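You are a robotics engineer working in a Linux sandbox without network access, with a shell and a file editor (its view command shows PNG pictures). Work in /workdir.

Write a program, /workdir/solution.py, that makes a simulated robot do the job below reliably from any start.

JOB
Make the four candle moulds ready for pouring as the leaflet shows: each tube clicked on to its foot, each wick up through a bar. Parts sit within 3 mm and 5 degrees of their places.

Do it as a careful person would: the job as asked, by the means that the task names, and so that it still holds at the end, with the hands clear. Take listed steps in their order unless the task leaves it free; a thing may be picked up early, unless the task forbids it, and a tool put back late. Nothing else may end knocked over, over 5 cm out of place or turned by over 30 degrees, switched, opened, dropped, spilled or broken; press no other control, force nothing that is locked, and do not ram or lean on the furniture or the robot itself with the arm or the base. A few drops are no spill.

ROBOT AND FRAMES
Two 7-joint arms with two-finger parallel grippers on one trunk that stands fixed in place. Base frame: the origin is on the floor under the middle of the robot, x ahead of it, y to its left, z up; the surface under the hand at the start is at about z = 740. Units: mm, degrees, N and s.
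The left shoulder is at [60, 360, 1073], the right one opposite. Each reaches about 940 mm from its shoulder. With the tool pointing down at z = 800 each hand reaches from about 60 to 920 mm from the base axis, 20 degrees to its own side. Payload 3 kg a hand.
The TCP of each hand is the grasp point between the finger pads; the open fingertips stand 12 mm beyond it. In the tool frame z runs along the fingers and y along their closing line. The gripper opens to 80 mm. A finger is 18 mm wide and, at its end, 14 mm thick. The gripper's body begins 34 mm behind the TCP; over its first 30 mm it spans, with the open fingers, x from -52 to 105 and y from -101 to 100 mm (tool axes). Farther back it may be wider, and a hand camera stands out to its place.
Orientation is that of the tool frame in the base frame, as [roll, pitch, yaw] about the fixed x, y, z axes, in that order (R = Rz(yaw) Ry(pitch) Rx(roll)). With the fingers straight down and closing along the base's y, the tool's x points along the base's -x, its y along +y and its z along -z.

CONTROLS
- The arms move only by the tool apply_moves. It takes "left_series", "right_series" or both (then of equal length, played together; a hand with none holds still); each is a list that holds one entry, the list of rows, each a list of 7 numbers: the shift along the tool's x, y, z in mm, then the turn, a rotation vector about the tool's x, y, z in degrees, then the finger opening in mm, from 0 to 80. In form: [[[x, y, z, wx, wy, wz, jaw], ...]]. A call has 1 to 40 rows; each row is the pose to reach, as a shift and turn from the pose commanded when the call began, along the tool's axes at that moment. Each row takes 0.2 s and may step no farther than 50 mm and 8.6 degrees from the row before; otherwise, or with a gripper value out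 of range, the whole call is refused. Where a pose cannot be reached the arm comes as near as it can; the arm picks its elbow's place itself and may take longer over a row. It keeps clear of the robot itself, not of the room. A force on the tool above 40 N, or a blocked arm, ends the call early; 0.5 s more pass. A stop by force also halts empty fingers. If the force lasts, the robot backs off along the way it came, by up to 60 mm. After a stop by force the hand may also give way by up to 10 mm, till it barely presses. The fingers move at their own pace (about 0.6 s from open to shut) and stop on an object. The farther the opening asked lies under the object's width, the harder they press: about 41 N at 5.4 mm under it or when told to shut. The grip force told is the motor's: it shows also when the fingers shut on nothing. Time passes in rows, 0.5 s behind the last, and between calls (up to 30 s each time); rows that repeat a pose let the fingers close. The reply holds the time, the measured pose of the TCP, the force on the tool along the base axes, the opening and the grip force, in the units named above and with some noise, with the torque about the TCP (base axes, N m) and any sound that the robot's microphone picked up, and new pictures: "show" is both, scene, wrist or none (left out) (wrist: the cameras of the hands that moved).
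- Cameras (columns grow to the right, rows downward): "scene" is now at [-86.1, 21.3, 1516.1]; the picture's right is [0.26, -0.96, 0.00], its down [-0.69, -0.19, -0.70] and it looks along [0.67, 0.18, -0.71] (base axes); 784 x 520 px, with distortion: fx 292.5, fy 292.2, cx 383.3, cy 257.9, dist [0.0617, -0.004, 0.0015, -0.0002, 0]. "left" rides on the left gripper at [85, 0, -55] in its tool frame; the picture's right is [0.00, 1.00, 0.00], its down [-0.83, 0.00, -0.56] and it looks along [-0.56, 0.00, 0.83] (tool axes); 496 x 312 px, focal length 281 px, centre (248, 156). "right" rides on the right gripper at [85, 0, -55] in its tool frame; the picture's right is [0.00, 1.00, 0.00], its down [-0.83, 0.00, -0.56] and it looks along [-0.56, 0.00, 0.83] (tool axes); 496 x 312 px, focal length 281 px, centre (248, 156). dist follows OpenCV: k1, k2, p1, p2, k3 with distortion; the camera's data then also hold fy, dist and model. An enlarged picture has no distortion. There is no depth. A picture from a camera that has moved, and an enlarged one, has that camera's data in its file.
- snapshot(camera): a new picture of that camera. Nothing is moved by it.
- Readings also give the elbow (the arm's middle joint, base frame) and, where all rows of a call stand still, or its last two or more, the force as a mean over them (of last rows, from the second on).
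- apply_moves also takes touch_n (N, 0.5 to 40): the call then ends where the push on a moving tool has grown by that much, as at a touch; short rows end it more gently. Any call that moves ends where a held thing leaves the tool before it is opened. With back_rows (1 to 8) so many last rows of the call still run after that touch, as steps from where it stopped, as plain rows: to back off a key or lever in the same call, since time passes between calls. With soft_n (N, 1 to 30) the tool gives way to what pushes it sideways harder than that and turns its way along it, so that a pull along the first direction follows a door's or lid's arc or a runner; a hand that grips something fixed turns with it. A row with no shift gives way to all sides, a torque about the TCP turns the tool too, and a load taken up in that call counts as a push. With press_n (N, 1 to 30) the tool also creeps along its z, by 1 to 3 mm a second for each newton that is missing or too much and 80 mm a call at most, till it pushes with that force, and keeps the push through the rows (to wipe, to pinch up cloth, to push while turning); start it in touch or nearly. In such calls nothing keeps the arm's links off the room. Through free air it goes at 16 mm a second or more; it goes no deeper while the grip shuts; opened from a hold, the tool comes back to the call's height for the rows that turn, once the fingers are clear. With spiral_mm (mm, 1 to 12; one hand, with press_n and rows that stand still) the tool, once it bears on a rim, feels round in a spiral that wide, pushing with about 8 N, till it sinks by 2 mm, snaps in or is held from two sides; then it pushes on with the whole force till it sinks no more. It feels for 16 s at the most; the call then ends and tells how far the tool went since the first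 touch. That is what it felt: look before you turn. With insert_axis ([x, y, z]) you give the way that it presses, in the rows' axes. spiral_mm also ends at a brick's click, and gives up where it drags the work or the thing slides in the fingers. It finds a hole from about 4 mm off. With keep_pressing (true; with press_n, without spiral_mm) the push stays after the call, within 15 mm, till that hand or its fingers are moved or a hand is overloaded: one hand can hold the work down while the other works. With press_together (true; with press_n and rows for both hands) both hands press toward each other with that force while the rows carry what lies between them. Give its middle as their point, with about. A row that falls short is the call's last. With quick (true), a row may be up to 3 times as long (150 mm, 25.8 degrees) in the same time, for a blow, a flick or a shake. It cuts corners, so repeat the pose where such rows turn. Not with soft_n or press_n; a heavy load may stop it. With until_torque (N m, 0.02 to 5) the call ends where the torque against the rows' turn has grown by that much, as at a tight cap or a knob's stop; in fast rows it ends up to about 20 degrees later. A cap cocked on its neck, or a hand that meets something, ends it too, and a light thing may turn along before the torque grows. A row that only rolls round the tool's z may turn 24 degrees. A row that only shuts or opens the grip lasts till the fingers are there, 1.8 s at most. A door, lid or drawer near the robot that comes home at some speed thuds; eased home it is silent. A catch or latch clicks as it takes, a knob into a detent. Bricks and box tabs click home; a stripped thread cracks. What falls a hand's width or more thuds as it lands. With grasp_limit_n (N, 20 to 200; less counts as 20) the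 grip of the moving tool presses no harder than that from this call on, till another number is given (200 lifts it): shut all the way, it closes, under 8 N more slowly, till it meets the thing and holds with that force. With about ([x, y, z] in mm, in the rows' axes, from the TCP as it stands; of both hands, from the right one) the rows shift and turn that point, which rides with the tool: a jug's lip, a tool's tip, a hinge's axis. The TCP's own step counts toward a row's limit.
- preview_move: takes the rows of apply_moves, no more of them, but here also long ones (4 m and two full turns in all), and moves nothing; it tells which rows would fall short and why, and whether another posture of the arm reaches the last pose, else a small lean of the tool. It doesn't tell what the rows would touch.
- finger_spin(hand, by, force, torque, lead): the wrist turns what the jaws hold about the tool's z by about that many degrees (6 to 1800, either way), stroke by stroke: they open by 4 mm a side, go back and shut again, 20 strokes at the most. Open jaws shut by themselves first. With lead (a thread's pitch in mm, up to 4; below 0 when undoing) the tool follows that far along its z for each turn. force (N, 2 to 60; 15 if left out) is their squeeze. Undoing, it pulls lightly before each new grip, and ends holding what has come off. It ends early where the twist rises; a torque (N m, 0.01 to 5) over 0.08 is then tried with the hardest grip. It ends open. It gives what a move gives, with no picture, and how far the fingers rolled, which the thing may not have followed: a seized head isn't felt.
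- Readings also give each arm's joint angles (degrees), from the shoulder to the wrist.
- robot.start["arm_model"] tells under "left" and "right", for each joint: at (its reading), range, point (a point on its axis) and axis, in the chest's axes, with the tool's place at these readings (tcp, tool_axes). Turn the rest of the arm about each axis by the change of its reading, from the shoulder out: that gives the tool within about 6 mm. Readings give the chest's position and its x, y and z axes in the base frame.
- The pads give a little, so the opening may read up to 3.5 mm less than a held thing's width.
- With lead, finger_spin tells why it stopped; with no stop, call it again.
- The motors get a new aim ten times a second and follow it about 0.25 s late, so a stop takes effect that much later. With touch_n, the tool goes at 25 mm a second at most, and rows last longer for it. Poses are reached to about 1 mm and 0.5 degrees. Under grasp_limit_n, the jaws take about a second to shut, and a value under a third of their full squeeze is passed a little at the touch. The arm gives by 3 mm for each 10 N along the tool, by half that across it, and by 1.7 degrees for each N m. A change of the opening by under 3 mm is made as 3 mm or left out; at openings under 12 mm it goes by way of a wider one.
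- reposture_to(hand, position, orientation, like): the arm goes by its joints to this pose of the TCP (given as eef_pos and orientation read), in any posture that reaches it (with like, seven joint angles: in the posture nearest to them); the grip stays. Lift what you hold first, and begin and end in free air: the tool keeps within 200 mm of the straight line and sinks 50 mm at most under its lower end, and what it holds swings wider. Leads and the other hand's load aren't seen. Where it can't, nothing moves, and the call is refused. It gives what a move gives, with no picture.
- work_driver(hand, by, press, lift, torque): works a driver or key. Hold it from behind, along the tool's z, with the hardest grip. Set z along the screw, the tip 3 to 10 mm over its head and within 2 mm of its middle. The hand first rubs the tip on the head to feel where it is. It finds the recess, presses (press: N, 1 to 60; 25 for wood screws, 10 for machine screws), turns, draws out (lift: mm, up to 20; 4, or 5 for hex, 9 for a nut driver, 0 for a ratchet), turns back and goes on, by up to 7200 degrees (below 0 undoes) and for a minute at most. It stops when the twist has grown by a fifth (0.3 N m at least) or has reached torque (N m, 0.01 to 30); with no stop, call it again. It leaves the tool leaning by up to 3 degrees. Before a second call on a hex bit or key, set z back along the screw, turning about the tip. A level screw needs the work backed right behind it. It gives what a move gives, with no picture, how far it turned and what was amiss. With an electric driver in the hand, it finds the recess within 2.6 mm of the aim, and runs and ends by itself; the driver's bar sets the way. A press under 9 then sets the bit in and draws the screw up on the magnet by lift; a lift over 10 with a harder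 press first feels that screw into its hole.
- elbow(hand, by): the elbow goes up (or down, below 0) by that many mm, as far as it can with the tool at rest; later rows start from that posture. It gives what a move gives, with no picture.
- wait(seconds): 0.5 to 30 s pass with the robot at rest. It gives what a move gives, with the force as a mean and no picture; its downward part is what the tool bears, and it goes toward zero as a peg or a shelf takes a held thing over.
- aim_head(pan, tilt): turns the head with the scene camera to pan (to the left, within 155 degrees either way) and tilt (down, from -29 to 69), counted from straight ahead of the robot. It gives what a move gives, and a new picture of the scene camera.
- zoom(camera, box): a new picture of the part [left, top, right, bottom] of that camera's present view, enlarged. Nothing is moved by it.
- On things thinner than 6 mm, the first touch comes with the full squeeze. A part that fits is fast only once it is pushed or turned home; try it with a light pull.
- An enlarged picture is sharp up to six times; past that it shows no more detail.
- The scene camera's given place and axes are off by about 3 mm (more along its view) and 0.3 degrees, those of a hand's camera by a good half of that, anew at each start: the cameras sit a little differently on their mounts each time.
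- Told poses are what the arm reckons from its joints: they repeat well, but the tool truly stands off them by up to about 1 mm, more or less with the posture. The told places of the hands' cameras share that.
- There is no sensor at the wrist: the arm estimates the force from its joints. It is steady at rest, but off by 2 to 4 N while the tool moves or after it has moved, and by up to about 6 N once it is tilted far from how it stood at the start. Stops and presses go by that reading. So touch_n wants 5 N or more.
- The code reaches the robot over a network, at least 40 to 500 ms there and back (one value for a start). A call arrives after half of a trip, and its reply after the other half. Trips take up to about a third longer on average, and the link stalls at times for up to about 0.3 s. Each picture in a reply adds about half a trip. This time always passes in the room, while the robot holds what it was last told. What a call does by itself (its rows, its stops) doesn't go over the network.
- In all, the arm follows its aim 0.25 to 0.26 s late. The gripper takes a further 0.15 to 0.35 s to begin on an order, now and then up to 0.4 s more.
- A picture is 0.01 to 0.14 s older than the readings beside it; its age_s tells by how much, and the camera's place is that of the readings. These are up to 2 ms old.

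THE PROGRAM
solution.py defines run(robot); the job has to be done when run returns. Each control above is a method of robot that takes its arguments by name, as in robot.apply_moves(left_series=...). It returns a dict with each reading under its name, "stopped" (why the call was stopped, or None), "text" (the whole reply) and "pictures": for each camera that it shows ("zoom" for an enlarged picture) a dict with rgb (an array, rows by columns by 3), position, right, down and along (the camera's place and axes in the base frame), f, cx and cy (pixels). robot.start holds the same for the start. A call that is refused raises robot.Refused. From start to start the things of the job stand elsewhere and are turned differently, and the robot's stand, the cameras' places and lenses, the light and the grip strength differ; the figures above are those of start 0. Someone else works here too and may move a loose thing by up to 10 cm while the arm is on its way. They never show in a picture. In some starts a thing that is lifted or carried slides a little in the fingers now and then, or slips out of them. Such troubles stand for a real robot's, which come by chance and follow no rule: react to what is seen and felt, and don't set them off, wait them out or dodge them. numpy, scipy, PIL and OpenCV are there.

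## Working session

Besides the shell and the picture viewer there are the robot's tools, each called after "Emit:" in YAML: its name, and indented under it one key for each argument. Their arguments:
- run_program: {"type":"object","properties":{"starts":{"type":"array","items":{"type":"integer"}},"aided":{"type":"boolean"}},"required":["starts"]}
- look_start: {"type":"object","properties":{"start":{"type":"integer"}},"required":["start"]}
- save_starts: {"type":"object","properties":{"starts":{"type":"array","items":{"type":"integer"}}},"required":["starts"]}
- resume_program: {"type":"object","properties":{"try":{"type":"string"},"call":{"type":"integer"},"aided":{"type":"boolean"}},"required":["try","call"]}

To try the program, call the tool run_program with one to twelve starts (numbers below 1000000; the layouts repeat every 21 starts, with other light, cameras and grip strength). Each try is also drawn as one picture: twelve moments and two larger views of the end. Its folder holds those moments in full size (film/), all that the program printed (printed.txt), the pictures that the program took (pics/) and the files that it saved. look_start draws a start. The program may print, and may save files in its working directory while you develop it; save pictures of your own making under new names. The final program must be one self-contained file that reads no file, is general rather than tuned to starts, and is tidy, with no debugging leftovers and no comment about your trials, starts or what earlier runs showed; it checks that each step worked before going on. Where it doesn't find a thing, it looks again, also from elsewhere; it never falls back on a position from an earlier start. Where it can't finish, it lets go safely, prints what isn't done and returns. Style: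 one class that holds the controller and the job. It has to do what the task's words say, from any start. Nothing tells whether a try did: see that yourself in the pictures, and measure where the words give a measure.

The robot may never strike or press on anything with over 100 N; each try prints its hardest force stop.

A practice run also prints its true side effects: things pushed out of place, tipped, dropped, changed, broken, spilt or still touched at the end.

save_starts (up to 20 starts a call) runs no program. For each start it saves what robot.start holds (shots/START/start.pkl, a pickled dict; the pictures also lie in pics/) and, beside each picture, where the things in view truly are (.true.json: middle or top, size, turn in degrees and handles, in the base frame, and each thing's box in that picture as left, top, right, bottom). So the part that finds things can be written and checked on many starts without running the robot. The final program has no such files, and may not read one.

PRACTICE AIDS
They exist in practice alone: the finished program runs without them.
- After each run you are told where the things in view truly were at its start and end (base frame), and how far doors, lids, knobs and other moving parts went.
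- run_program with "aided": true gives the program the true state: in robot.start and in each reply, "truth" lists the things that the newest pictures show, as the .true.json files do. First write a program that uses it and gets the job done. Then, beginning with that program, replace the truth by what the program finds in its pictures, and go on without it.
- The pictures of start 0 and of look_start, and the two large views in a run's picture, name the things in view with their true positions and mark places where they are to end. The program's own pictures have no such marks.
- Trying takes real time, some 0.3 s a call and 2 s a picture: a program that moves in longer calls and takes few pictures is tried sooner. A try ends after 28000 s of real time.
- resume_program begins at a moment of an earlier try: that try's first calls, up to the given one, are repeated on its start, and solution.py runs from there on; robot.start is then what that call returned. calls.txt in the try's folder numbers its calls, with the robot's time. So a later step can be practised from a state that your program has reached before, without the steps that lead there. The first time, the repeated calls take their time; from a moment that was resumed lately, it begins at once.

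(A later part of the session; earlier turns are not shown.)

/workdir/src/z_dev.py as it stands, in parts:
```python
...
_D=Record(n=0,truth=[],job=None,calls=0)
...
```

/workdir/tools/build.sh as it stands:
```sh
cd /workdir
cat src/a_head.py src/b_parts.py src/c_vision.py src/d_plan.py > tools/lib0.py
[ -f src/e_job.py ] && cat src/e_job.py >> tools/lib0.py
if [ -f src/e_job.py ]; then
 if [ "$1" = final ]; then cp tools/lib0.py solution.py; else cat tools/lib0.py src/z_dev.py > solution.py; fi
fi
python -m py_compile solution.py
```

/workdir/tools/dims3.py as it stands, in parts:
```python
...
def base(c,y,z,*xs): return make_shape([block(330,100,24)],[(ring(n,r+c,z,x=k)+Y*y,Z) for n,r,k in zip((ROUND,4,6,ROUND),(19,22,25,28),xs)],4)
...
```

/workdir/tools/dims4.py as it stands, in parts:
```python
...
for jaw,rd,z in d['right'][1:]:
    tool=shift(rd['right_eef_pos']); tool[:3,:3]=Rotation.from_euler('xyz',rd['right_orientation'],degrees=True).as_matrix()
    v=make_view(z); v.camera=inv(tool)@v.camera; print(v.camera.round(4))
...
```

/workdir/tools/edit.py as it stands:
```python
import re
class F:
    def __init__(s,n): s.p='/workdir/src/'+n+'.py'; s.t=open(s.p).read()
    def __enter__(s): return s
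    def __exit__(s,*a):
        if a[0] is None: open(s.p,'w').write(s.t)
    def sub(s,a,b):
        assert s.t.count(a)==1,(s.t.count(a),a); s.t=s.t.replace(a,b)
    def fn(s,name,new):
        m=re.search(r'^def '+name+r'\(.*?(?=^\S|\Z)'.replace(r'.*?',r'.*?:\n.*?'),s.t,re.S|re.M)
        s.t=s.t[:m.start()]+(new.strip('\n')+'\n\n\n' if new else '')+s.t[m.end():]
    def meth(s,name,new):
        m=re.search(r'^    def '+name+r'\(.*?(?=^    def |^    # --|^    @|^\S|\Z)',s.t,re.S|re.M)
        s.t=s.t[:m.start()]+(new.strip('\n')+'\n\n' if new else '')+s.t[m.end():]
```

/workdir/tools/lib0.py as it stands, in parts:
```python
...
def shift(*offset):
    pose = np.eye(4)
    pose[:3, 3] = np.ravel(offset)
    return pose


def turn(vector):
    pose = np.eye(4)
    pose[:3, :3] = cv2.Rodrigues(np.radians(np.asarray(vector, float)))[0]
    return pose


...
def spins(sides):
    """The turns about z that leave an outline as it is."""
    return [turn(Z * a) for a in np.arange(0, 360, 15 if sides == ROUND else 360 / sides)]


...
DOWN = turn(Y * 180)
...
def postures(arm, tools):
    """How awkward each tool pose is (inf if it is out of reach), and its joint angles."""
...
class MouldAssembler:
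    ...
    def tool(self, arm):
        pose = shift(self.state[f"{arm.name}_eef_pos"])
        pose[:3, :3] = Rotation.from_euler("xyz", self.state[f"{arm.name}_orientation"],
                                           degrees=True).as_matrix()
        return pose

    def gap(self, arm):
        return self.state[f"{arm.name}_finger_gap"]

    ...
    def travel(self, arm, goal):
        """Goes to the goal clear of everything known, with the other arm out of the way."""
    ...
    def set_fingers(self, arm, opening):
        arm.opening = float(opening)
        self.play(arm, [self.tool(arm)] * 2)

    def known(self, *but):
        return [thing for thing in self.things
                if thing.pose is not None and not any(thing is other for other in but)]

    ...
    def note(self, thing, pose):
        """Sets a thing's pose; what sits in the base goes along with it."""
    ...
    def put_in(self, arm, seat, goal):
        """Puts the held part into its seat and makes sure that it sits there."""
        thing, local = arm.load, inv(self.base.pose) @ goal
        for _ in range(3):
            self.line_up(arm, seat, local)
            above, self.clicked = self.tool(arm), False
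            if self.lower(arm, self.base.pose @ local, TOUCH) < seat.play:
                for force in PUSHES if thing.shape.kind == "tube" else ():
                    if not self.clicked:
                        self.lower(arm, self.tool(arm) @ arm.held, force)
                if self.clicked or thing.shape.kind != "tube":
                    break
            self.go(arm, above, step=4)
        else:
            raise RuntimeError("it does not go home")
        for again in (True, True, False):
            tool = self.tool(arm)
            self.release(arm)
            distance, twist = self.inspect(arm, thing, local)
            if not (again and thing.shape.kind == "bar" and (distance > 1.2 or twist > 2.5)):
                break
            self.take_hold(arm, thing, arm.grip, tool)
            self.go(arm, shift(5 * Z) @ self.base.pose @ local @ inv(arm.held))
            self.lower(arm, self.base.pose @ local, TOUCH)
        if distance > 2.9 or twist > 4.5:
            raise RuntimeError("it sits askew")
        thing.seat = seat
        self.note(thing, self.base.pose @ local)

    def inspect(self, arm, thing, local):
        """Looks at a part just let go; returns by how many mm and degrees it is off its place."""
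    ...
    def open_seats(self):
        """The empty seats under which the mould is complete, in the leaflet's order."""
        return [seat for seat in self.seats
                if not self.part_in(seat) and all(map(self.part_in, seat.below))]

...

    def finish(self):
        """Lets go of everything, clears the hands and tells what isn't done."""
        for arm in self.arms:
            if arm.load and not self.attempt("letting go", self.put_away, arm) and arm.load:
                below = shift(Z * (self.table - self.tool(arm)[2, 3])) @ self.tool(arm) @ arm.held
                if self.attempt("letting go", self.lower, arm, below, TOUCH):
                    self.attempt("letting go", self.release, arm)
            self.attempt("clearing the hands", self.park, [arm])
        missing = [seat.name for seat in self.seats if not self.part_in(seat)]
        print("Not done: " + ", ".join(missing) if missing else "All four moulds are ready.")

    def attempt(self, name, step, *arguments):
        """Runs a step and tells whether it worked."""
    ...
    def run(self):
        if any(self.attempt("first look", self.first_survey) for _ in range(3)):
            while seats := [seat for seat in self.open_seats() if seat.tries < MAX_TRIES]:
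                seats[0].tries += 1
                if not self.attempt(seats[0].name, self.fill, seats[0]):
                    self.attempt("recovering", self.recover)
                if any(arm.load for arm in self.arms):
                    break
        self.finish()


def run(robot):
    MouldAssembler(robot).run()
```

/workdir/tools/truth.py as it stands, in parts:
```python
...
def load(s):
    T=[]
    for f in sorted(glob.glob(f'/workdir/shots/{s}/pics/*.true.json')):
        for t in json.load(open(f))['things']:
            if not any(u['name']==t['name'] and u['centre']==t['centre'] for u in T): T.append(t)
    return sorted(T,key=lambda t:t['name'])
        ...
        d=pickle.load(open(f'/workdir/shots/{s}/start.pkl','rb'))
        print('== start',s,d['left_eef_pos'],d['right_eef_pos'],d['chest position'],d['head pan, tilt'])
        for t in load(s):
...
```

Emit:
run_program:
  starts: [2,4,6,8,10,11]
  aided: true

```text
start 2: the program ran to its end; ended at 913 s after 585 calls; force stops 0; side effects: none; picture: runs/019_start2/film.png
truly, at the start (base frame, mm): mould base middle [721.0, 183.0, 752.0], turned -89.0 degrees; slim mould foot middle [750.0, 552.0, 761.0], turned -28.0 degrees; tabbed wick middle [631.0, 585.0, 806.0], turned -80.0 degrees; wick bar middle [808.0, -135.0, 753.0], turned 94.0 degrees; square mould foot middle [800.0, 638.0, 761.0], turned -66.0 degrees; tabbed wick middle [640.0, 530.0, 806.0], turned -80.0 degrees; wick bar middle [584.0, 48.0, 745.0], turned -148.0 degrees; hexagon mould foot middle [747.0, 464.0, 761.0], turned -58.0 degrees; tabbed wick middle [650.0, 474.0, 806.0], turned -80.0 degrees; wick bar middle [567.0, 228.0, 745.0], turned -35.0 degrees; wide mould foot middle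 [733.0, 793.0, 753.0], turned 146.0 degrees; tabbed wick middle [659.0, 419.0, 806.0], turned -80.0 degrees; wick bar middle [724.0, -322.0, 745.0], turned 18.0 degrees; slim mould tube middle [893.0, -338.0, 788.0], turned 64.0 degrees; square mould tube middle [803.0, -75.0, 789.0], turned -78.0 degrees; hexagon mould tube middle [715.0, -94.0, 784.0], turned -78.0 degrees
truly, at the end (base frame, mm): mould base middle [721.0, 183.0, 752.0], turned -89.0 degrees; slim mould foot middle [724.0, 306.0, 769.0], turned -86.0 degrees; tabbed wick middle [724.0, 306.0, 833.0], turned -105.0 degrees; wick bar middle [725.0, 305.0, 875.0], turned 91.0 degrees; square mould foot middle [726.0, 226.0, 769.0], turned -179.0 degrees; tabbed wick middle [725.0, 226.0, 833.0], turned -105.0 degrees; wick bar middle [728.0, 60.0, 841.0], turned 90.0 degrees; hexagon mould foot middle [727.0, 145.0, 769.0], turned -89.0 degrees; tabbed wick middle [726.0, 144.0, 833.0], turned -109.0 degrees; wick bar middle [727.0, 145.0, 851.0], turned -89.0 degrees; wide mould foot middle [728.0, 61.0, 769.0], turned 92.0 degrees; tabbed wick middle [728.0, 61.0, 833.0], turned -111.0 degrees; wick bar middle [725.0, 225.0, 861.0], turned -90.0 degrees; slim mould tube middle [724.0, 306.0, 822.0], turned -129.0 degrees; square mould tube middle [726.0, 226.0, 815.0], turned -179.0 degrees; hexagon mould tube middle [727.0, 145.0, 810.0], turned -149.0 degrees

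start 4: the program ran to its end; ended at 700 s after 469 calls; force stops 0; side effects: none; picture: runs/019_start4/film.png
truly, at the start (base frame, mm): mould base middle [715.0, 180.0, 752.0], turned -90.0 degrees; slim mould foot middle [742.0, 556.0, 761.0], turned 4.0 degrees; tabbed wick middle [617.0, 567.0, 806.0], turned -78.0 degrees; wick bar middle [581.0, -136.0, 753.0], turned 96.0 degrees; square mould foot middle [531.0, 327.0, 753.0], turned 102.0 degrees; tabbed wick middle [629.0, 512.0, 806.0], turned -78.0 degrees; wick bar middle [630.0, 41.0, 745.0], turned -97.0 degrees; hexagon mould foot middle [777.0, 480.0, 761.0], turned -151.0 degrees; tabbed wick middle [640.0, 457.0, 806.0], turned -78.0 degrees; wick bar middle [567.0, 168.0, 745.0], turned -31.0 degrees; tabbed wick middle [652.0, 402.0, 806.0], turned -78.0 degrees; wick bar middle [489.0, -170.0, 745.0], turned 92.0 degrees; slim mould tube middle [557.0, 22.0, 758.0], turned -168.0 degrees; square mould tube middle [803.0, -75.0, 789.0], turned -78.0 degrees; hexagon mould tube middle [721.0, -94.0, 784.0], turned -2.0 degrees; wide mould tube middle [699.0, -199.0, 779.0], turned 139.0 degrees
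truly, at the end (base frame, mm): mould base middle [715.0, 180.0, 752.0], turned -90.0 degrees; slim mould foot middle [720.0, 304.0, 769.0], turned -20.0 degrees; tabbed wick middle [720.0, 303.0, 833.0], turned -92.0 degrees; wick bar middle [720.0, 225.0, 861.0], turned 90.0 degrees; square mould foot middle [720.0, 224.0, 769.0], turned 0.0 degrees; tabbed wick middle [720.0, 224.0, 833.0], turned -107.0 degrees; wick bar middle [719.0, 59.0, 841.0], turned -90.0 degrees; hexagon mould foot middle [720.0, 142.0, 769.0], turned 150.0 degrees; tabbed wick middle [720.0, 142.0, 833.0], turned -111.0 degrees; wick bar middle [721.0, 142.0, 851.0], turned -90.0 degrees; wide mould foot middle [719.0, 58.0, 769.0], turned -89.0 degrees; tabbed wick middle [719.0, 58.0, 833.0], turned -109.0 degrees; wick bar middle [720.0, 304.0, 875.0], turned 90.0 degrees; slim mould tube middle [720.0, 304.0, 822.0], turned 176.0 degrees; square mould tube middle [720.0, 224.0, 815.0], turned 180.0 degrees; hexagon mould tube middle [720.0, 142.0, 810.0], turned 30.0 degrees

start 6: the program ran to its end; ended at 871 s after 516 calls; force stops 0; side effects: none; picture: runs/019_start6/film.png
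truly, at the start (base frame, mm): mould base middle [715.0, 280.0, 752.0], turned -90.0 degrees; slim mould foot middle [673.0, 646.0, 761.0], turned -38.0 degrees; tabbed wick middle [617.0, 666.0, 806.0], turned -78.0 degrees; wick bar middle [823.0, -21.0, 753.0], turned 48.0 degrees; square mould foot middle [520.0, 699.0, 753.0], turned 50.0 degrees; tabbed wick middle [629.0, 612.0, 806.0], turned -78.0 degrees; wick bar middle [857.0, -137.0, 753.0], turned 61.0 degrees; hexagon mould foot middle [711.0, 578.0, 761.0], turned -83.0 degrees; tabbed wick middle [640.0, 557.0, 806.0], turned -78.0 degrees; wick bar middle [518.0, -110.0, 745.0], turned -33.0 degrees; wide mould foot middle [501.0, 489.0, 753.0], turned -121.0 degrees; tabbed wick middle [652.0, 502.0, 806.0], turned -78.0 degrees; wick bar middle [821.0, -271.0, 745.0], turned 37.0 degrees; slim mould tube middle [568.0, 43.0, 796.0], turned 81.0 degrees; square mould tube middle [773.0, 39.0, 789.0], turned -96.0 degrees; hexagon mould tube middle [715.0, 6.0, 784.0], turned -78.0 degrees
truly, at the end (base frame, mm): mould base middle [715.0, 280.0, 752.0], turned -90.0 degrees; slim mould foot middle [720.0, 403.0, 769.0], turned -19.0 degrees; tabbed wick middle [721.0, 402.0, 833.0], turned -108.0 degrees; wick bar middle [720.0, 158.0, 841.0], turned 90.0 degrees; square mould foot middle [720.0, 323.0, 769.0], turned 0.0 degrees; wick bar middle [720.0, 241.0, 851.0], turned -90.0 degrees; hexagon mould foot middle [720.0, 241.0, 769.0], turned -30.0 degrees; wick bar middle [720.0, 323.0, 861.0], turned -90.0 degrees; wide mould foot middle [720.0, 158.0, 769.0], turned -147.0 degrees; tabbed wick middle [720.0, 158.0, 833.0], turned -107.0 degrees; wick bar middle [721.0, 403.0, 875.0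], turned 90.0 degrees; slim mould tube middle [720.0, 403.0, 822.0], turned 116.0 degrees; square mould tube middle [720.0, 323.0, 815.0], turned 0.0 degrees; hexagon mould tube middle [720.0, 241.0, 810.0], turned -90.0 degrees; wide mould tube middle [720.0, 158.0, 805.0], turned 167.0 degrees

start 8: the program ran to its end; ended at 884 s after 579 calls; force stops 0; side effects: none; picture: runs/019_start8/film.png
truly, at the start (base frame, mm): mould base middle [715.0, 180.0, 752.0], turned -90.0 degrees; slim mould foot middle [729.0, 573.0, 761.0], turned 77.0 degrees; tabbed wick middle [626.0, 582.0, 806.0], turned -80.0 degrees; wick bar middle [588.0, -279.0, 751.0], turned 146.0 degrees; square mould foot middle [592.0, 294.0, 753.0], turned -51.0 degrees; tabbed wick middle [635.0, 526.0, 806.0], turned -80.0 degrees; wick bar middle [558.0, 79.0, 745.0], turned -17.0 degrees; hexagon mould foot middle [765.0, 462.0, 761.0], turned 26.0 degrees; tabbed wick middle [644.0, 471.0, 806.0], turned -80.0 degrees; wick bar middle [607.0, -212.0, 753.0], turned 99.0 degrees; wide mould foot middle [771.0, 664.0, 758.0], turned -74.0 degrees; tabbed wick middle [654.0, 416.0, 806.0], turned -80.0 degrees; wick bar middle [460.0, -169.0, 745.0], turned -159.0 degrees; slim mould tube middle [709.0, -340.0, 758.0], turned -166.0 degrees; square mould tube middle [803.0, -75.0, 789.0], turned -78.0 degrees; hexagon mould tube middle [699.0, -107.0, 784.0], turned 25.0 degrees
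truly, at the end (base frame, mm): mould base middle [715.0, 180.0, 752.0], turned -90.0 degrees; slim mould foot middle [721.0, 303.0, 769.0], turned 1.0 degrees; tabbed wick middle [721.0, 303.0, 833.0], turned -108.0 degrees; wick bar middle [720.0, 303.0, 875.0], turned -91.0 degrees; square mould foot middle [720.0, 223.0, 769.0], turned -90.0 degrees; wick bar middle [719.0, 58.0, 841.0], turned -90.0 degrees; hexagon mould foot middle [720.0, 141.0, 769.0], turned -30.0 degrees; tabbed wick middle [719.0, 141.0, 833.0], turned -110.0 degrees; wick bar middle [720.0, 141.0, 851.0], turned -90.0 degrees; wide mould foot middle [720.0, 57.0, 769.0], turned -174.0 degrees; tabbed wick middle [720.0, 58.0, 833.0], turned -121.0 degrees; wick bar middle [721.0, 224.0, 861.0], turned 90.0 degrees; slim mould tube middle [721.0, 303.0, 822.0], turned -155.0 degrees; square mould tube middle [720.0, 223.0, 815.0], turned -180.0 degrees; hexagon mould tube middle [720.0, 141.0, 810.0], turned 90.0 degrees; wide mould tube middle [720.0, 57.0, 805.0], turned -135.0 degrees

start 10: the program ran to its end; ended at 1090 s after 540 calls; force stops 0; side effects: none; picture: runs/019_start10/film.png
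truly, at the start (base frame, mm): mould base middle [715.0, 80.0, 752.0], turned -90.0 degrees; slim mould foot middle [720.0, 451.0, 761.0], turned -80.0 degrees; tabbed wick middle [623.0, 473.0, 806.0], turned -80.0 degrees; wick bar middle [552.0, -26.0, 745.0], turned 31.0 degrees; square mould foot middle [871.0, 368.0, 761.0], turned -62.0 degrees; tabbed wick middle [633.0, 418.0, 806.0], turned -80.0 degrees; wick bar middle [489.0, -277.0, 745.0], turned -6.0 degrees; hexagon mould foot middle [799.0, 314.0, 761.0], turned -26.0 degrees; tabbed wick middle [643.0, 363.0, 806.0], turned -80.0 degrees; wick bar middle [855.0, -409.0, 745.0], turned 102.0 degrees; wide mould foot middle [810.0, 557.0, 760.0], turned 107.0 degrees; tabbed wick middle [653.0, 308.0, 806.0], turned -80.0 degrees; wick bar middle [591.0, -387.0, 750.0], turned -75.0 degrees; slim mould tube middle [660.0, -314.0, 796.0], turned 175.0 degrees; square mould tube middle [771.0, -119.0, 789.0], turned -56.0 degrees; hexagon mould tube middle [715.0, -194.0, 784.0], turned -78.0 degrees
truly, at the end (base frame, mm): mould base middle [715.0, 80.0, 752.0], turned -90.0 degrees; slim mould foot middle [721.0, 204.0, 769.0], turned -111.0 degrees; tabbed wick middle [721.0, 204.0, 833.0], turned -99.0 degrees; wick bar middle [719.0, -43.0, 841.0], turned -90.0 degrees; square mould foot middle [720.0, 123.0, 769.0], turned -90.0 degrees; wick bar middle [720.0, 40.0, 851.0], turned 90.0 degrees; hexagon mould foot middle [721.0, 41.0, 769.0], turned -90.0 degrees; tabbed wick middle [720.0, 41.0, 833.0], turned -106.0 degrees; wick bar middle [721.0, 204.0, 875.0], turned -90.0 degrees; wide mould foot middle [720.0, -43.0, 769.0], turned 6.0 degrees; tabbed wick middle [719.0, -43.0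, 833.0], turned -104.0 degrees; wick bar middle [721.0, 122.0, 861.0], turned -90.0 degrees; slim mould tube middle [721.0, 204.0, 822.0], turned 138.0 degrees; square mould tube middle [720.0, 123.0, 815.0], turned 0.0 degrees; hexagon mould tube middle [721.0, 41.0, 810.0], turned -150.0 degrees; wide mould tube middle [720.0, -43.0, 805.0], turned 139.0 degrees

start 11: the program ran to its end; ended at 900 s after 543 calls; force stops 0; side effects: none; picture: runs/019_start11/film.png
truly, at the start (base frame, mm): mould base middle [715.0, 80.0, 752.0], turned -90.0 degrees; slim mould foot middle [715.0, 448.0, 761.0], turned -78.0 degrees; tabbed wick middle [617.0, 467.0, 806.0], turned -78.0 degrees; wick bar middle [851.0, -313.0, 753.0], turned 79.0 degrees; square mould foot middle [812.0, 609.0, 753.0], turned -59.0 degrees; tabbed wick middle [629.0, 412.0, 806.0], turned -78.0 degrees; wick bar middle [578.0, -239.0, 753.0], turned -127.0 degrees; hexagon mould foot middle [718.0, 367.0, 761.0], turned 79.0 degrees; tabbed wick middle [640.0, 357.0, 806.0], turned -78.0 degrees; wick bar middle [534.0, 27.0, 745.0], turned -67.0 degrees; wide mould foot middle [838.0, 389.0, 761.0], turned 51.0 degrees; tabbed wick middle [652.0, 302.0, 806.0], turned -78.0 degrees; wick bar middle [551.0, -122.0, 745.0], turned 28.0 degrees; slim mould tube middle [523.0, -345.0, 758.0], turned -73.0 degrees; square mould tube middle [804.0, -175.0, 789.0], turned -78.0 degrees; hexagon mould tube middle [707.0, -138.0, 784.0], turned 140.0 degrees
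truly, at the end (base frame, mm): mould base middle [715.0, 80.0, 752.0], turned -90.0 degrees; slim mould foot middle [720.0, 204.0, 769.0], turned -77.0 degrees; tabbed wick middle [719.0, 204.0, 833.0], turned -97.0 degrees; wick bar middle [720.0, 204.0, 875.0], turned 91.0 degrees; square mould foot middle [719.0, 124.0, 769.0], turned -180.0 degrees; tabbed wick middle [719.0, 124.0, 833.0], turned -91.0 degrees; wick bar middle [720.0, 123.0, 861.0], turned 90.0 degrees; hexagon mould foot middle [720.0, 42.0, 769.0], turned 150.0 degrees; tabbed wick middle [719.0, 42.0, 833.0], turned -113.0 degrees; wick bar middle [719.0, 42.0, 851.0], turned -90.0 degrees; wide mould foot middle [720.0, -43.0, 769.0], turned 10.0 degrees; tabbed wick middle [720.0, -42.0, 833.0], turned -109.0 degrees; wick bar middle [719.0, -43.0, 841.0], turned -90.0 degrees; slim mould tube middle [720.0, 204.0, 822.0], turned -58.0 degrees; square mould tube middle [719.0, 124.0, 815.0], turned -90.0 degrees; hexagon mould tube middle [720.0, 42.0, 810.0], turned 90.0 degrees
```

```bash
cd /workdir && tools/sm 2 4 6 8 10 11; ls runs/019_start6/film; python -c "
from PIL import Image; print(Image.open('/workdir/runs/019_start6/film.png').size)"
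```

```text
#### 2
 inspect 1.2 mm 0.3 deg
      2  REFUSED reposture_to it found no way there; nothing moved
!!! c451 bar of the square mould: it is not where it was seen
END t913 calls 583 cpu 106
#### 4
END t700 calls 469 cpu 75
#### 6
 REFUSED reposture_to it found no way there; nothing moved
END t871 calls 515 cpu 86
#### 8
!!! c63 foot of the hexagon mould: it slipped out of the fingers
!!! c87 foot of the hexagon mould: it slipped out of the fingers
!!! c110 foot of the hexagon mould: it slipped out of the fingers
 inspect 1.1 mm 0.5 deg
END t884 calls 579 cpu 101
#### 10
 REFUSED reposture_to it found no way there; nothing moved
END t1090 calls 539 cpu 100
#### 11
!!! c37 foot of the wide mould: it slipped out of the fingers
 inspect 1.2 mm 0.5 deg
 REFUSED reposture_to it found no way there; nothing moved
END t900 calls 542 cpu 92
00_0s.png
01_43s.png
02_81s.png
03_103s.png
04_148s.png
05_207s.png
06_290s.png
07_402s.png
08_552s.png
09_651s.png
10_761s.png
11_871s.png
(1280, 1000)
```

View /workdir/runs/019_start6/film.png

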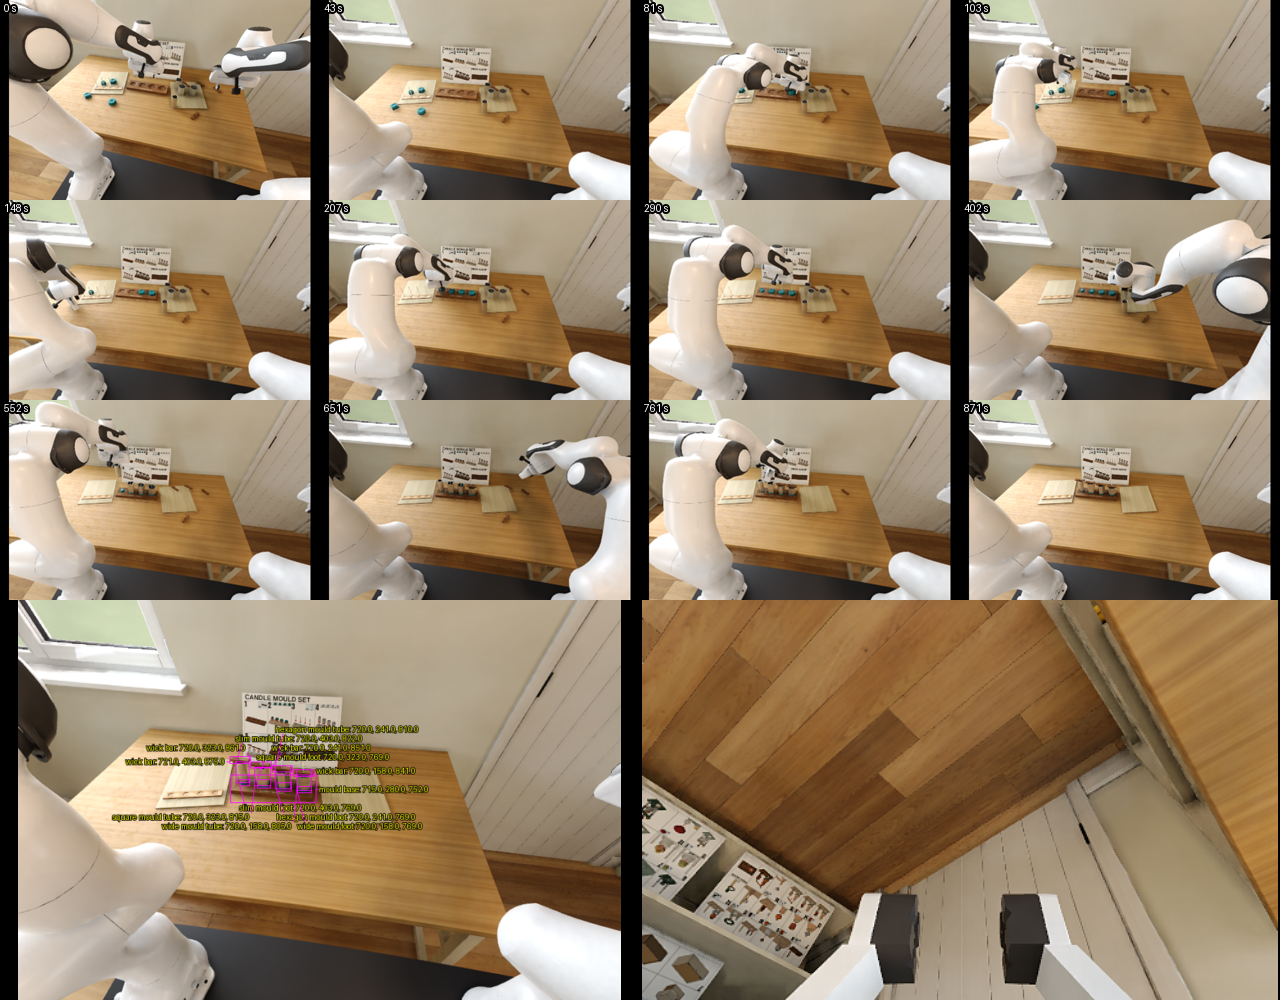

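```bash
cd /workdir && for f in runs/01[3-9]*/log.txt; do grep -B1 -A3 'slipped out' $f | sed 's/  */ /g' | grep -E 'slipped|stock|gap' | cut -c1-150 | sed "s|^|${f:5:11} |" | grep -v 'stock c[0-9]* #[0-9]* $'; done | sed 's/ d\[.*gap/ gap/; s/_start/s/; s/mould: it slipped out of the fingers//' | head -70; sed -n 72,78p runs/019_start8/calls.txt | cut -c1-200
```

```text
014s9/ !!! c367 recovering: it slipped out of the fingers
014s9/  stock c380 #088 tube[440 162 781]t1
015s5/ !!! c292 recovering: it slipped out of the fingers
015s5/  stock c302 #088 tube[ 676 -154 785]t1
015s5/  c494 r 2 at [ 742.3 -368.5 756.4] gap 17.2 
015s5/ !!! c483 bar of the square 
015s5/  stock c503 #141 bar[ 697 -158 754]t3
015s7/  c39 l 2 at [891.4 596.4 770.2] gap 54.4 
015s7/ !!! c21 foot of the wide 
015s7/  stock c47 #009 foot[899 592 754]t10
015s7/  c427 l 2 at [543.4 -38.4 760.6] gap 35.6 
015s7/ !!! c395 tube of the slim 
015s7/  stock c438 #124 tube[469 -43 758]t91
015s7/  c453 l 2 at [484.1 -70.8 761.8] gap 35.6 
015s7/ !!! c443 tube of the slim 
015s7/  stock c464 #128 tube[465 -45 758]t91
016s15  c317 r 2 at [852.5 -25.2 823.9] gap 42.0 
016s15 !!! c306 tube of the square 
016s15  stock c325 #086 tube[765 -5 769]t94
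016s15  c360 l 2 at [475.9 -17. 764.4] gap 42.0 
016s15 !!! c333 tube of the square 
016s15  stock c371 #093 tube[476 -13 761]t90
016s15  c416 r 2 at [ 871.1 -147.2 828.3] gap 36.0 
016s15 !!! c405 tube of the slim 
016s15  stock c425 #103 tube[811 -84 796]t0
016s15  c441 l 2 at [810.1 -84.6 837.7] gap 35.7 
016s15 !!! c433 tube of the slim 
016s15  stock c451 #107 tube[813 -77 796]t0
017s13  c72 l 2 at [758.6 349.5 769.7] gap 49.1 
017s13 !!! c63 foot of the hexagon 
017s13  stock c81 #019 foot[760 351 761]t0; wick[637 410 795]t0(E12); wick[649 353 795]t0(E11); wick[625 467 795]t0(E12)
017s20  c270 l 2 at [398. -1.6 784.8] gap 53.2 
017s20 !!! c240 tube of the wide 
017s20  stock c281 #086 tube[399 -2 769]t0
018s5/  c539 l 2 at [420. 19.8 754.9] gap 17.2 
018s5/ !!! c528 bar of the hexagon 
018s5/  stock c548 #156 bar[466 -11 745]t1
018s7/  c129 l 2 at [895.3 422.3 767.1] gap 43.2 
018s7/ !!! c120 foot of the square 
018s7/  stock c142 #035 foot[531 -11 752]t1
018s7/  c479 l 2 at [539.6 -43. 759.9] gap 35.6 
018s7/ !!! c449 tube of the slim 
018s7/  stock c490 #137 tube[550 -18 758]t90
019s11  c45 l 2 at [838.9 389.5 770.6] gap 54.7 
019s11 !!! c37 foot of the wide 
019s11  stock c53 #011 foot[838 387 761]t0; wick[608 470 795]t0(E14); wick[621 414 795]t0(E14); wick[645 300 795]t0(E13); wick[633 357 795]t0(E13)
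019s8/  c72 l 2 at [765.7 461.5 770.3] gap 49.3 
019s8/ !!! c63 foot of the hexagon 
019s8/  stock c81 #020 foot[764 458 761]t0; wick[639 471 795]t0(E12); wick[648 414 795]t0(E12); wick[620 586 795]t0(E13); wick[629 528 795]t0(E13)
019s8/  c95 l 2 at [764.9 457.4 769.4] gap 49.3 
019s8/ !!! c87 foot of the hexagon 
019s8/  stock c104 #026 foot[764 457 761]t0; wick[639 471 795]t0(E12); wick[648 414 795]t0(E13); wick[620 586 795]t0(E13); wick[629 529 795]t0(E13)
019s8/  c132 l 2 at [814. 522.2 770.4] gap 49.3 
019s8/ !!! c110 foot of the hexagon 
019s8/  stock c140 #037 foot[813 524 761]t0; wick[638 470 795]t0(E13); wick[648 412 795]t0(E13); wick[619 584 795]t0(E13); wick[635 527 806]t0
72 101.4 s apply_moves
73 102.6 s apply_moves
74 104.0 s apply_moves
75 105.3 s apply_moves
76 108.5 s reposture_to
77 109.7 s apply_moves
78 109.7 s zoom
```

```bash
cd /workdir/tools && sed -n '/^def routes/,$p' ../src/d_plan.py && sed -n '/^def identify/,/^def in_hand/p;/^def looks_right/,$p' ../src/c_vision.py
```

```text
def routes(arm, start, goal, load, room):
    """Yields clear ways over everything loose: stations up, joint angles, stations down."""
    for extra, pull in product((0, 15, 35, 70, 130), (0, 80, 180)):
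        legs = []
        for end in (start, goal):
            rise = room.top + 22 + extra - lowest_point(end, arm.opening, load)
            top = shift(Z * max(rise, 0)) @ end
            inward = np.r_[arm.points[0, :2] - end[:2, 3], 0]
            legs.append([end, top, shift(unit(inward) * pull * (length(inward) > 600)) @ top])
        strain, (first, last) = postures(arm, np.array([leg[2] for leg in legs]))
        joints = np.linspace(first, last, 4 + int(abs(last - first).max() / 5))
        swept = linkage(arm, joints)[2]
        if (np.isfinite(strain).all() and gaps_along(arm, swept, room, joints).min() > 14
                and min(lowest_point(tool, arm.opening, load) for tool in swept) > room.top + 14):
            up, down = (gaps_along(arm, leg[:1] + poses_along(leg, 30), room) for leg in legs)
            if up.min() >= min(up[0], 0) and down.min() > 0.5:
                yield legs[0], joints, legs[1][::-1]

def identify(shape, pose, view, floors):
    """Finds a loose thing in a close view, given its rough pose; support and pose."""
    up = pose[:3, 2]
    flat = turned(pose, swing(up, Z * np.sign(up[2]))) if abs(up[2]) > 0.6 else pose
    plain = [turned(flat, Z * a) for a in range(-27, 28, 9)]
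    tilted = [pose] + [turned(flat, twist) for twist in ring(6, 11, 0)]
    if shape.kind == "bar":
        tilted += [flat @ turn(X * a) for a in (-40, -25, 25, 40, 90)]
    best = 0.0, pose
    for reach, stances in product((30, 6), (plain, tilted)):
        pixel = project(view, best[1][:3, 3])
        guesses = [shift(on_level(view, pixel, floor + stance[2, 3] - bottom(shape, stance))
                         - stance[:3, 3]) @ stance for stance in stances for floor in floors]
        for (_, start), slacks in product(slide(shape, guesses, view, reach, 1.2)[:3],
                                          ((2.5, 1.5, 0.8, 0.4), (1, 0.7, 0.4))):
            score, found = fit(shape, start, [view], (6, 6, 2, 10, 10, 10), slacks=slacks)
            score -= 0.04 * max(min(abs(bottom(shape, found) - floors)) - 3, 0)
            if score > best[0] and looks_right(shape, found, view):
                best = score, found
    return settle(shape, best[1], [view], floors) if best[0] else best


def in_hand(shape, held, tool, view):
def looks_right(shape, pose, view):
    """Whether the colours inside the outline suit this kind of thing."""
    points = carry(pose, 0.75 * shape.cloud[::len(shape.cloud) // 80 + 1])
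    pixels = project(view, points[~hidden(points, view.camera[:3, 3], view.covers)])
    pixels = pixels[np.all((pixels > 0) & (pixels < view.size), 1)]
    if len(pixels) < 0.2 * len(points):
        return False
    light, red, _ = tones_at(view, pixels[None])[0].T
    teal = np.mean(red < -0.25)
    if shape.kind != "bar":
        return teal > 0.6 if shape.kind == "foot" else teal < 0.5 or shape.kind == "wick"
    around = project(view, carry(pose, ring(ROUND, 22, 0, stretch=24)))
    light_around, red_around, _ = tones_at(view, around[None])[0].T
    middle, eye = pose[:3, 3], view.camera[:3, 3]
    if pixels_per_mm(view, middle) > 1.4 and abs(unit(eye - middle) @ pose[:3, 2]) > 0.6:
        spot = carry(pose, list(product(np.arange(-4, 4.1, 1.3), np.arange(-4, 4.1, 1.3), [0])))
        hole = tones_at(view, project(view, spot)[None])[0, :, 0]
        if np.median(light) - hole.min() < 0.3 and not hidden(spot, eye, view.covers).any():
            return False
    return (np.quantile(light, 0.7) < np.quantile(light_around, 0.7)
            and np.median(red) > np.quantile(red_around, 0.35) + 0.04)


def overlap(shape, pose, other_shape, other_pose):
    """Whether two things would lie well inside each other."""
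    if length(pose[:3, 3] - other_pose[:3, 3]) > shape.radius + other_shape.radius:
        return False
    for a, b, relative in ((shape, other_shape, inv(other_pose) @ pose),
                           (other_shape, shape, inv(pose) @ other_pose)):
        points = carry(relative, 0.8 * a.cloud[::len(a.cloud) // 200 + 1])
        inside = np.any([(points @ h[:, :3].T < h[:, 3] + 2).all(1) for h in b.hulls], 0)
        if inside.mean() > 0.2:
            return True
    return False


def stands_out(shape, spot, view, reach):
    """Whether anything shows near the spot that could be such a thing."""
    pixel, half = project(view, spot), (reach + 10) * pixels_per_mm(view, spot)
    (left, top), (right, bottom) = np.clip([pixel - half, pixel + half], 0, None).astype(int)
    patch = view.tones[top:bottom:2, left:right:2]
    if shape.kind == "foot":
        return np.sum(patch[..., 1] < -0.25) > 60
    sharp = np.abs(patch[1:, 1:, 0] - patch[:-1, :-1, 0]) > 0.12
    return np.sum(sharp & (view.taken[top:bottom:2, left:right:2][1:, 1:] == 0)) > 15


def sweep(shape, rests, view, spots, floor, keep):
    """Seeks a shape that rests near any of the spots; (support, pose) pairs, best first.

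    floor tells the height of the surface at a place.
    """
    large = shape.radius > 100
    reach, grain = (110, 5) if large else (55, 2)
    spots = [spot for spot in spots if large or stands_out(shape, spot, view, reach)]
    found = []
    for (resting, period), spot in product(rests, spots):
        arm = length(carry(resting, shape.corners)[:, :2]).max()
        count = int(np.ceil(np.radians(period) * arm / grain / 2.2))
        level = floor(spot)
        place = shift(*on_level(view, project(view, spot), level + resting[2, 3])[:2], level)
        poses = [place @ turn(Z * period * (k / count - 0.5)) @ resting for k in range(count)]
        for score, pose in slide(shape, poses, view, reach, grain, 3, [])[:3]:
            for _ in range(2):
                height = floor(pose[:3, 3]) + resting[2, 3]
                pose[:3, 3] = on_level(view, project(view, pose[:3, 3]), height)
            found.append((score, pose))
    chosen = []
    for _, pose in best_first(found):
        if len(chosen) < keep and in_workspace(pose[:3, 3], shape.radius) and not any(
                length(pose[:3, 3] - other[:3, 3]) < 6 and angle(pose[:3, 2], other[:3, 2]) < 20
                and (angle(pose[:3, 0], other[:3, 0]) < 20 or not large) for other in chosen
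        ) and looks_right(shape, pose, view):
            chosen.append(pose)
    doubt, slacks = ((20, 20, 1, 0.3, 0.3, 5), (8, 4, 2, 1, 0.5)) if large else (
        (8, 8, 1.5, 5, 5, 6), (2.5, 1.5, 0.8, 0.5))
    return best_first(fit(shape, pose, [view], doubt, slacks=slacks) for pose in chosen)


def in_workspace(point, margin):
    return point[0] > TABLE_FRONT and min(
        length(point[:2] - shoulder[:2]) for shoulder in SHOULDERS.values()) < 920 + margin


def spots_in(view, level, step):
    """Places at that height whose surroundings together fill the view."""
    spots, row = [], 0.0
    while row < view.size[1]:
        pitch = step * pixels_per_mm(view, on_level(view, (view.size[0] / 2, row), level))
        pitch = np.clip(pitch, 20, view.size[1] / 2)
        spots += [on_level(view, (column, row + pitch / 2), level)
                  for column in np.arange(pitch / 2, view.size[0], pitch)]
        row += pitch
    return [spot for spot in spots if in_workspace(spot, step)]
```

```bash
cd /workdir/tools && python - <<'E'
from edit import F
with F('e_job') as f:
    f.sub('''        if distance > 2.9 or twist > 4.5:
            raise RuntimeError("it sits askew")
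        thing.seat = seat
        self.note(thing, self.base.pose @ local)
''','''        self.accept(thing, seat, local, distance, twist)

    def accept(self, thing, seat, local, distance, twist):
        """Notes a part as seated, if it is near enough to its place."""
        if distance > 2.8 or twist > 4.5:
            raise RuntimeError("it sits askew")
        thing.seat = seat
        self.note(thing, self.base.pose @ local)
''')
    f.sub('''    def finish(self):''','''    def look_over(self):
        """Looks at the finished moulds from the side; a bar that is off its place is loose again."""
        tools = self.base.pose @ np.array(spins(2)) @ turn(Z * 90) @ shift(-70, 0, 230) @ DOWN
        costs = np.array([postures(arm, tools)[0] for arm in self.arms])
        side, index = np.unravel_index(costs.argmin(), costs.shape)
        arm, arm.opening = self.arms[side], 80.0
        self.travel(arm, tools[index])
        for bar in [part for part in self.known() if part.shape.kind == "bar"]:
            seat, bar.seat = bar.seat, None
            self.accept(bar, seat, bar.seated, *self.inspect(arm, bar, bar.seated))

    def finish(self):''')
    f.sub('''                if any(arm.load for arm in self.arms):
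                    break
''','''                if any(arm.load for arm in self.arms):
                    break
                if not self.open_seats():
                    self.attempt("last look", self.look_over)
''')
E
cat > ../src/exp.py <<'E'
def experiment(j):
    seed=int(abs(j.state['left_eef_pos'][0]*1000+j.state['right_eef_pos'][1]*77))%100000+SALT
    rng=np.random.default_rng(seed)
    todo={k:int(rng.integers(0,4)) for k in KINDS}; count={k:0 for k in KINDS}
    orig=j.reposture
    def reposture(arm,joints):
        k=arm.load.shape.kind if arm.load else None
        if k in todo and sys._getframe(1).f_code.co_name=='travel':
            count[k]+=1
            if count[k]==todo[k]+1:
                n=int(rng.uniform(0,0.85)*len(joints))
                if n>=2: orig(arm,joints[:n])
                print('!!! DROP',k,(j.tool(arm)@arm.held)[:3,3],'c%d'%_D.calls)
                g=min(j.gap(arm)+8,80)
                r=j.robot.apply_moves(**{arm.name+'_series':[[[0,0,0,0,0,0,g]]*5]})
                j.set_fingers(arm,0)
        return orig(arm,joints)
    j.reposture=reposture
    j.run()
SALT=0; KINDS=('foot','wick','tube','bar')
E
cd .. && bash tools/build.sh
```

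```text
(no output)
```

Emit:
run_program:
  starts: [12,14,17,19]
  aided: true

```text
start 12: the program ran to its end; ended at 1271 s after 715 calls; force stops 0; side effects: none; picture: runs/020_start12/film.png
truly, at the start (base frame, mm): mould base middle [715.0, 130.0, 752.0], turned -90.0 degrees; slim mould foot middle [724.0, 494.0, 761.0], turned -80.0 degrees; tabbed wick middle [627.0, 518.0, 806.0], turned -80.0 degrees; wick bar middle [623.0, 215.0, 745.0], turned -78.0 degrees; square mould foot middle [609.0, 342.0, 761.0], turned -170.0 degrees; tabbed wick middle [636.0, 462.0, 806.0], turned -80.0 degrees; wick bar middle [582.0, -34.0, 745.0], turned -33.0 degrees; hexagon mould foot middle [739.0, 406.0, 761.0], turned -80.0 degrees; tabbed wick middle [646.0, 407.0, 806.0], turned -80.0 degrees; wick bar middle [823.0, -173.0, 753.0], turned -5.0 degrees; wide mould foot middle [743.0, 602.0, 758.0], turned -18.0 degrees; tabbed wick middle [655.0, 352.0, 806.0], turned -80.0 degrees; wick bar middle [546.0, -386.0, 745.0], turned -163.0 degrees; slim mould tube middle [835.0, -246.0, 796.0], turned 163.0 degrees; square mould tube middle [800.0, -128.0, 789.0], turned -78.0 degrees; hexagon mould tube middle [694.0, -125.0, 784.0], turned 76.0 degrees
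truly, at the end (base frame, mm): mould base middle [715.0, 130.0, 752.0], turned -90.0 degrees; slim mould foot middle [721.0, 253.0, 769.0], turned -67.0 degrees; tabbed wick middle [720.0, 253.0, 833.0], turned -112.0 degrees; wick bar middle [721.0, 91.0, 851.0], turned -90.0 degrees; square mould foot middle [720.0, 173.0, 769.0], turned 90.0 degrees; tabbed wick middle [720.0, 173.0, 833.0], turned -112.0 degrees; wick bar middle [721.0, 252.0, 875.0], turned -90.0 degrees; hexagon mould foot middle [720.0, 91.0, 769.0], turned 90.0 degrees; tabbed wick middle [720.0, 91.0, 833.0], turned -107.0 degrees; wick bar middle [720.0, 9.0, 841.0], turned 91.0 degrees; wide mould foot middle [720.0, 8.0, 769.0], turned -134.0 degrees; tabbed wick middle [720.0, 8.0, 833.0], turned -104.0 degrees; wick bar middle [720.0, 173.0, 861.0], turned 90.0 degrees; slim mould tube middle [721.0, 253.0, 822.0], turned -147.0 degrees; square mould tube middle [720.0, 173.0, 815.0], turned -90.0 degrees; hexagon mould tube middle [720.0, 91.0, 810.0], turned 30.0 degrees

start 14: the program ran to its end; ended at 1041 s after 613 calls; force stops 0; side effects: none; picture: runs/020_start14/film.png
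truly, at the start (base frame, mm): mould base middle [715.0, 180.0, 752.0], turned -90.0 degrees; slim mould foot middle [669.0, 537.0, 761.0], turned -10.0 degrees; tabbed wick middle [617.0, 567.0, 806.0], turned -78.0 degrees; wick bar middle [582.0, -81.0, 753.0], turned -152.0 degrees; square mould foot middle [563.0, 250.0, 753.0], turned -34.0 degrees; tabbed wick middle [629.0, 512.0, 806.0], turned -78.0 degrees; wick bar middle [659.0, -369.0, 745.0], turned 17.0 degrees; hexagon mould foot middle [734.0, 460.0, 761.0], turned -78.0 degrees; tabbed wick middle [640.0, 457.0, 806.0], turned -78.0 degrees; wick bar middle [560.0, 75.0, 745.0], turned -133.0 degrees; wide mould foot middle [841.0, 634.0, 760.0], turned -152.0 degrees; tabbed wick middle [652.0, 402.0, 806.0], turned -78.0 degrees; wick bar middle [514.0, -219.0, 745.0], turned -102.0 degrees; slim mould tube middle [820.0, -167.0, 796.0], turned 22.0 degrees; square mould tube middle [782.0, -23.0, 789.0], turned -106.0 degrees; hexagon mould tube middle [715.0, -94.0, 784.0], turned -78.0 degrees
truly, at the end (base frame, mm): mould base middle [715.0, 180.0, 752.0], turned -90.0 degrees; slim mould foot middle [721.0, 303.0, 769.0], turned 3.0 degrees; wick bar middle [719.0, 58.0, 841.0], turned 90.0 degrees; square mould foot middle [720.0, 223.0, 769.0], turned -90.0 degrees; tabbed wick middle [720.0, 303.0, 833.0], turned -85.0 degrees; wick bar middle [720.0, 224.0, 861.0], turned 90.0 degrees; hexagon mould foot middle [720.0, 142.0, 769.0], turned -150.0 degrees; tabbed wick middle [720.0, 142.0, 833.0], turned -97.0 degrees; wick bar middle [721.0, 303.0, 875.0], turned -90.0 degrees; wide mould foot middle [719.0, 58.0, 769.0], turned 65.0 degrees; tabbed wick middle [719.0, 58.0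, 833.0], turned -110.0 degrees; wick bar middle [720.0, 142.0, 851.0], turned -90.0 degrees; slim mould tube middle [721.0, 303.0, 822.0], turned 63.0 degrees; square mould tube middle [720.0, 223.0, 815.0], turned -90.0 degrees; hexagon mould tube middle [720.0, 142.0, 810.0], turned 150.0 degrees; wide mould tube middle [719.0, 58.0, 805.0], turned -33.0 degrees

start 17: the program ran to its end; ended at 1360 s after 869 calls; force stops 1, the hardest at 40 N; side effects: none; picture: runs/020_start17/film.png
truly, at the start (base frame, mm): mould base middle [715.0, 280.0, 752.0], turned -90.0 degrees; slim mould foot middle [720.0, 649.0, 761.0], turned -79.0 degrees; tabbed wick middle [622.0, 670.0, 806.0], turned -79.0 degrees; wick bar middle [629.0, -112.0, 753.0], turned -163.0 degrees; square mould foot middle [806.0, 275.0, 753.0], turned 20.0 degrees; tabbed wick middle [632.0, 615.0, 806.0], turned -79.0 degrees; wick bar middle [611.0, -191.0, 753.0], turned -129.0 degrees; hexagon mould foot middle [768.0, 531.0, 761.0], turned -70.0 degrees; tabbed wick middle [643.0, 560.0, 806.0], turned -79.0 degrees; wick bar middle [366.0, 241.0, 745.0], turned 74.0 degrees; wide mould foot middle [546.0, 678.0, 759.0], turned -53.0 degrees; tabbed wick middle [653.0, 505.0, 806.0], turned -79.0 degrees; wick bar middle [565.0, 46.0, 753.0], turned 30.0 degrees; slim mould tube middle [661.0, -250.0, 758.0], turned 13.0 degrees; square mould tube middle [774.0, 41.0, 789.0], turned 169.0 degrees; hexagon mould tube middle [715.0, 6.0, 784.0], turned -78.0 degrees
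truly, at the end (base frame, mm): mould base middle [715.0, 280.0, 752.0], turned -90.0 degrees; slim mould foot middle [720.0, 403.0, 769.0], turned -15.0 degrees; tabbed wick middle [720.0, 323.0, 833.0], turned -110.0 degrees; wick bar middle [719.0, 242.0, 851.0], turned 90.0 degrees; square mould foot middle [720.0, 323.0, 769.0], turned -90.0 degrees; wick bar middle [720.0, 323.0, 861.0], turned 90.0 degrees; hexagon mould foot middle [720.0, 242.0, 769.0], turned -150.0 degrees; tabbed wick middle [720.0, 241.0, 833.0], turned -108.0 degrees; wick bar middle [720.0, 404.0, 875.0], turned -90.0 degrees; wide mould foot middle [720.0, 158.0, 769.0], turned -77.0 degrees; tabbed wick middle [720.0, 158.0, 833.0], turned -111.0 degrees; wick bar middle [720.0, 157.0, 841.0], turned -90.0 degrees; slim mould tube middle [720.0, 403.0, 822.0], turned 87.0 degrees; square mould tube middle [720.0, 323.0, 815.0], turned 180.0 degrees; hexagon mould tube middle [720.0, 242.0, 810.0], turned -90.0 degrees; wide mould tube middle [720.0, 158.0, 805.0], turned 167.0 degrees

start 19: the program ran to its end; ended at 1663 s after 864 calls; force stops 0; side effects: none; picture: runs/020_start19/film.png
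truly, at the start (base frame, mm): mould base middle [715.0, 180.0, 752.0], turned -90.0 degrees; slim mould foot middle [688.0, 553.0, 761.0], turned -175.0 degrees; tabbed wick middle [617.0, 567.0, 806.0], turned -78.0 degrees; wick bar middle [852.0, -240.0, 753.0], turned -37.0 degrees; square mould foot middle [545.0, 661.0, 753.0], turned 29.0 degrees; tabbed wick middle [629.0, 512.0, 806.0], turned -78.0 degrees; wick bar middle [880.0, -181.0, 751.0], turned -50.0 degrees; hexagon mould foot middle [718.0, 486.0, 761.0], turned 106.0 degrees; tabbed wick middle [640.0, 457.0, 806.0], turned -78.0 degrees; wick bar middle [559.0, 85.0, 745.0], turned 107.0 degrees; wide mould foot middle [798.0, 621.0, 761.0], turned -163.0 degrees; tabbed wick middle [652.0, 402.0, 806.0], turned -78.0 degrees; wick bar middle [608.0, 145.0, 745.0], turned 92.0 degrees; slim mould tube middle [660.0, -315.0, 788.0], turned 136.0 degrees; square mould tube middle [779.0, -72.0, 789.0], turned -29.0 degrees; hexagon mould tube middle [715.0, -94.0, 784.0], turned -78.0 degrees
truly, at the end (base frame, mm): mould base middle [715.0, 180.0, 752.0], turned -90.0 degrees; slim mould foot middle [719.0, 303.0, 769.0], turned 157.0 degrees; tabbed wick middle [719.0, 224.0, 833.0], turned -106.0 degrees; wick bar middle [852.0, -240.0, 753.0], turned -37.0 degrees; square mould foot middle [719.0, 224.0, 769.0], turned 90.0 degrees; tabbed wick middle [629.0, 134.0, 769.0], turned -76.0 degrees; wick bar middle [880.0, -181.0, 751.0], turned -50.0 degrees; hexagon mould foot middle [720.0, 142.0, 769.0], turned 150.0 degrees; tabbed wick middle [719.0, 58.0, 833.0], turned -118.0 degrees; wick bar middle [719.0, 58.0, 841.0], turned 90.0 degrees; wide mould foot middle [719.0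, 58.0, 769.0], turned 153.0 degrees; tabbed wick middle [750.0, 145.0, 770.0], turned -3.0 degrees; wick bar middle [607.0, 146.0, 745.0], turned 92.0 degrees; slim mould tube middle [660.0, -315.0, 788.0], turned 136.0 degrees; square mould tube middle [779.0, -72.0, 789.0], turned -29.0 degrees; hexagon mould tube middle [619.0, 140.0, 775.0], turned -105.0 degrees
```

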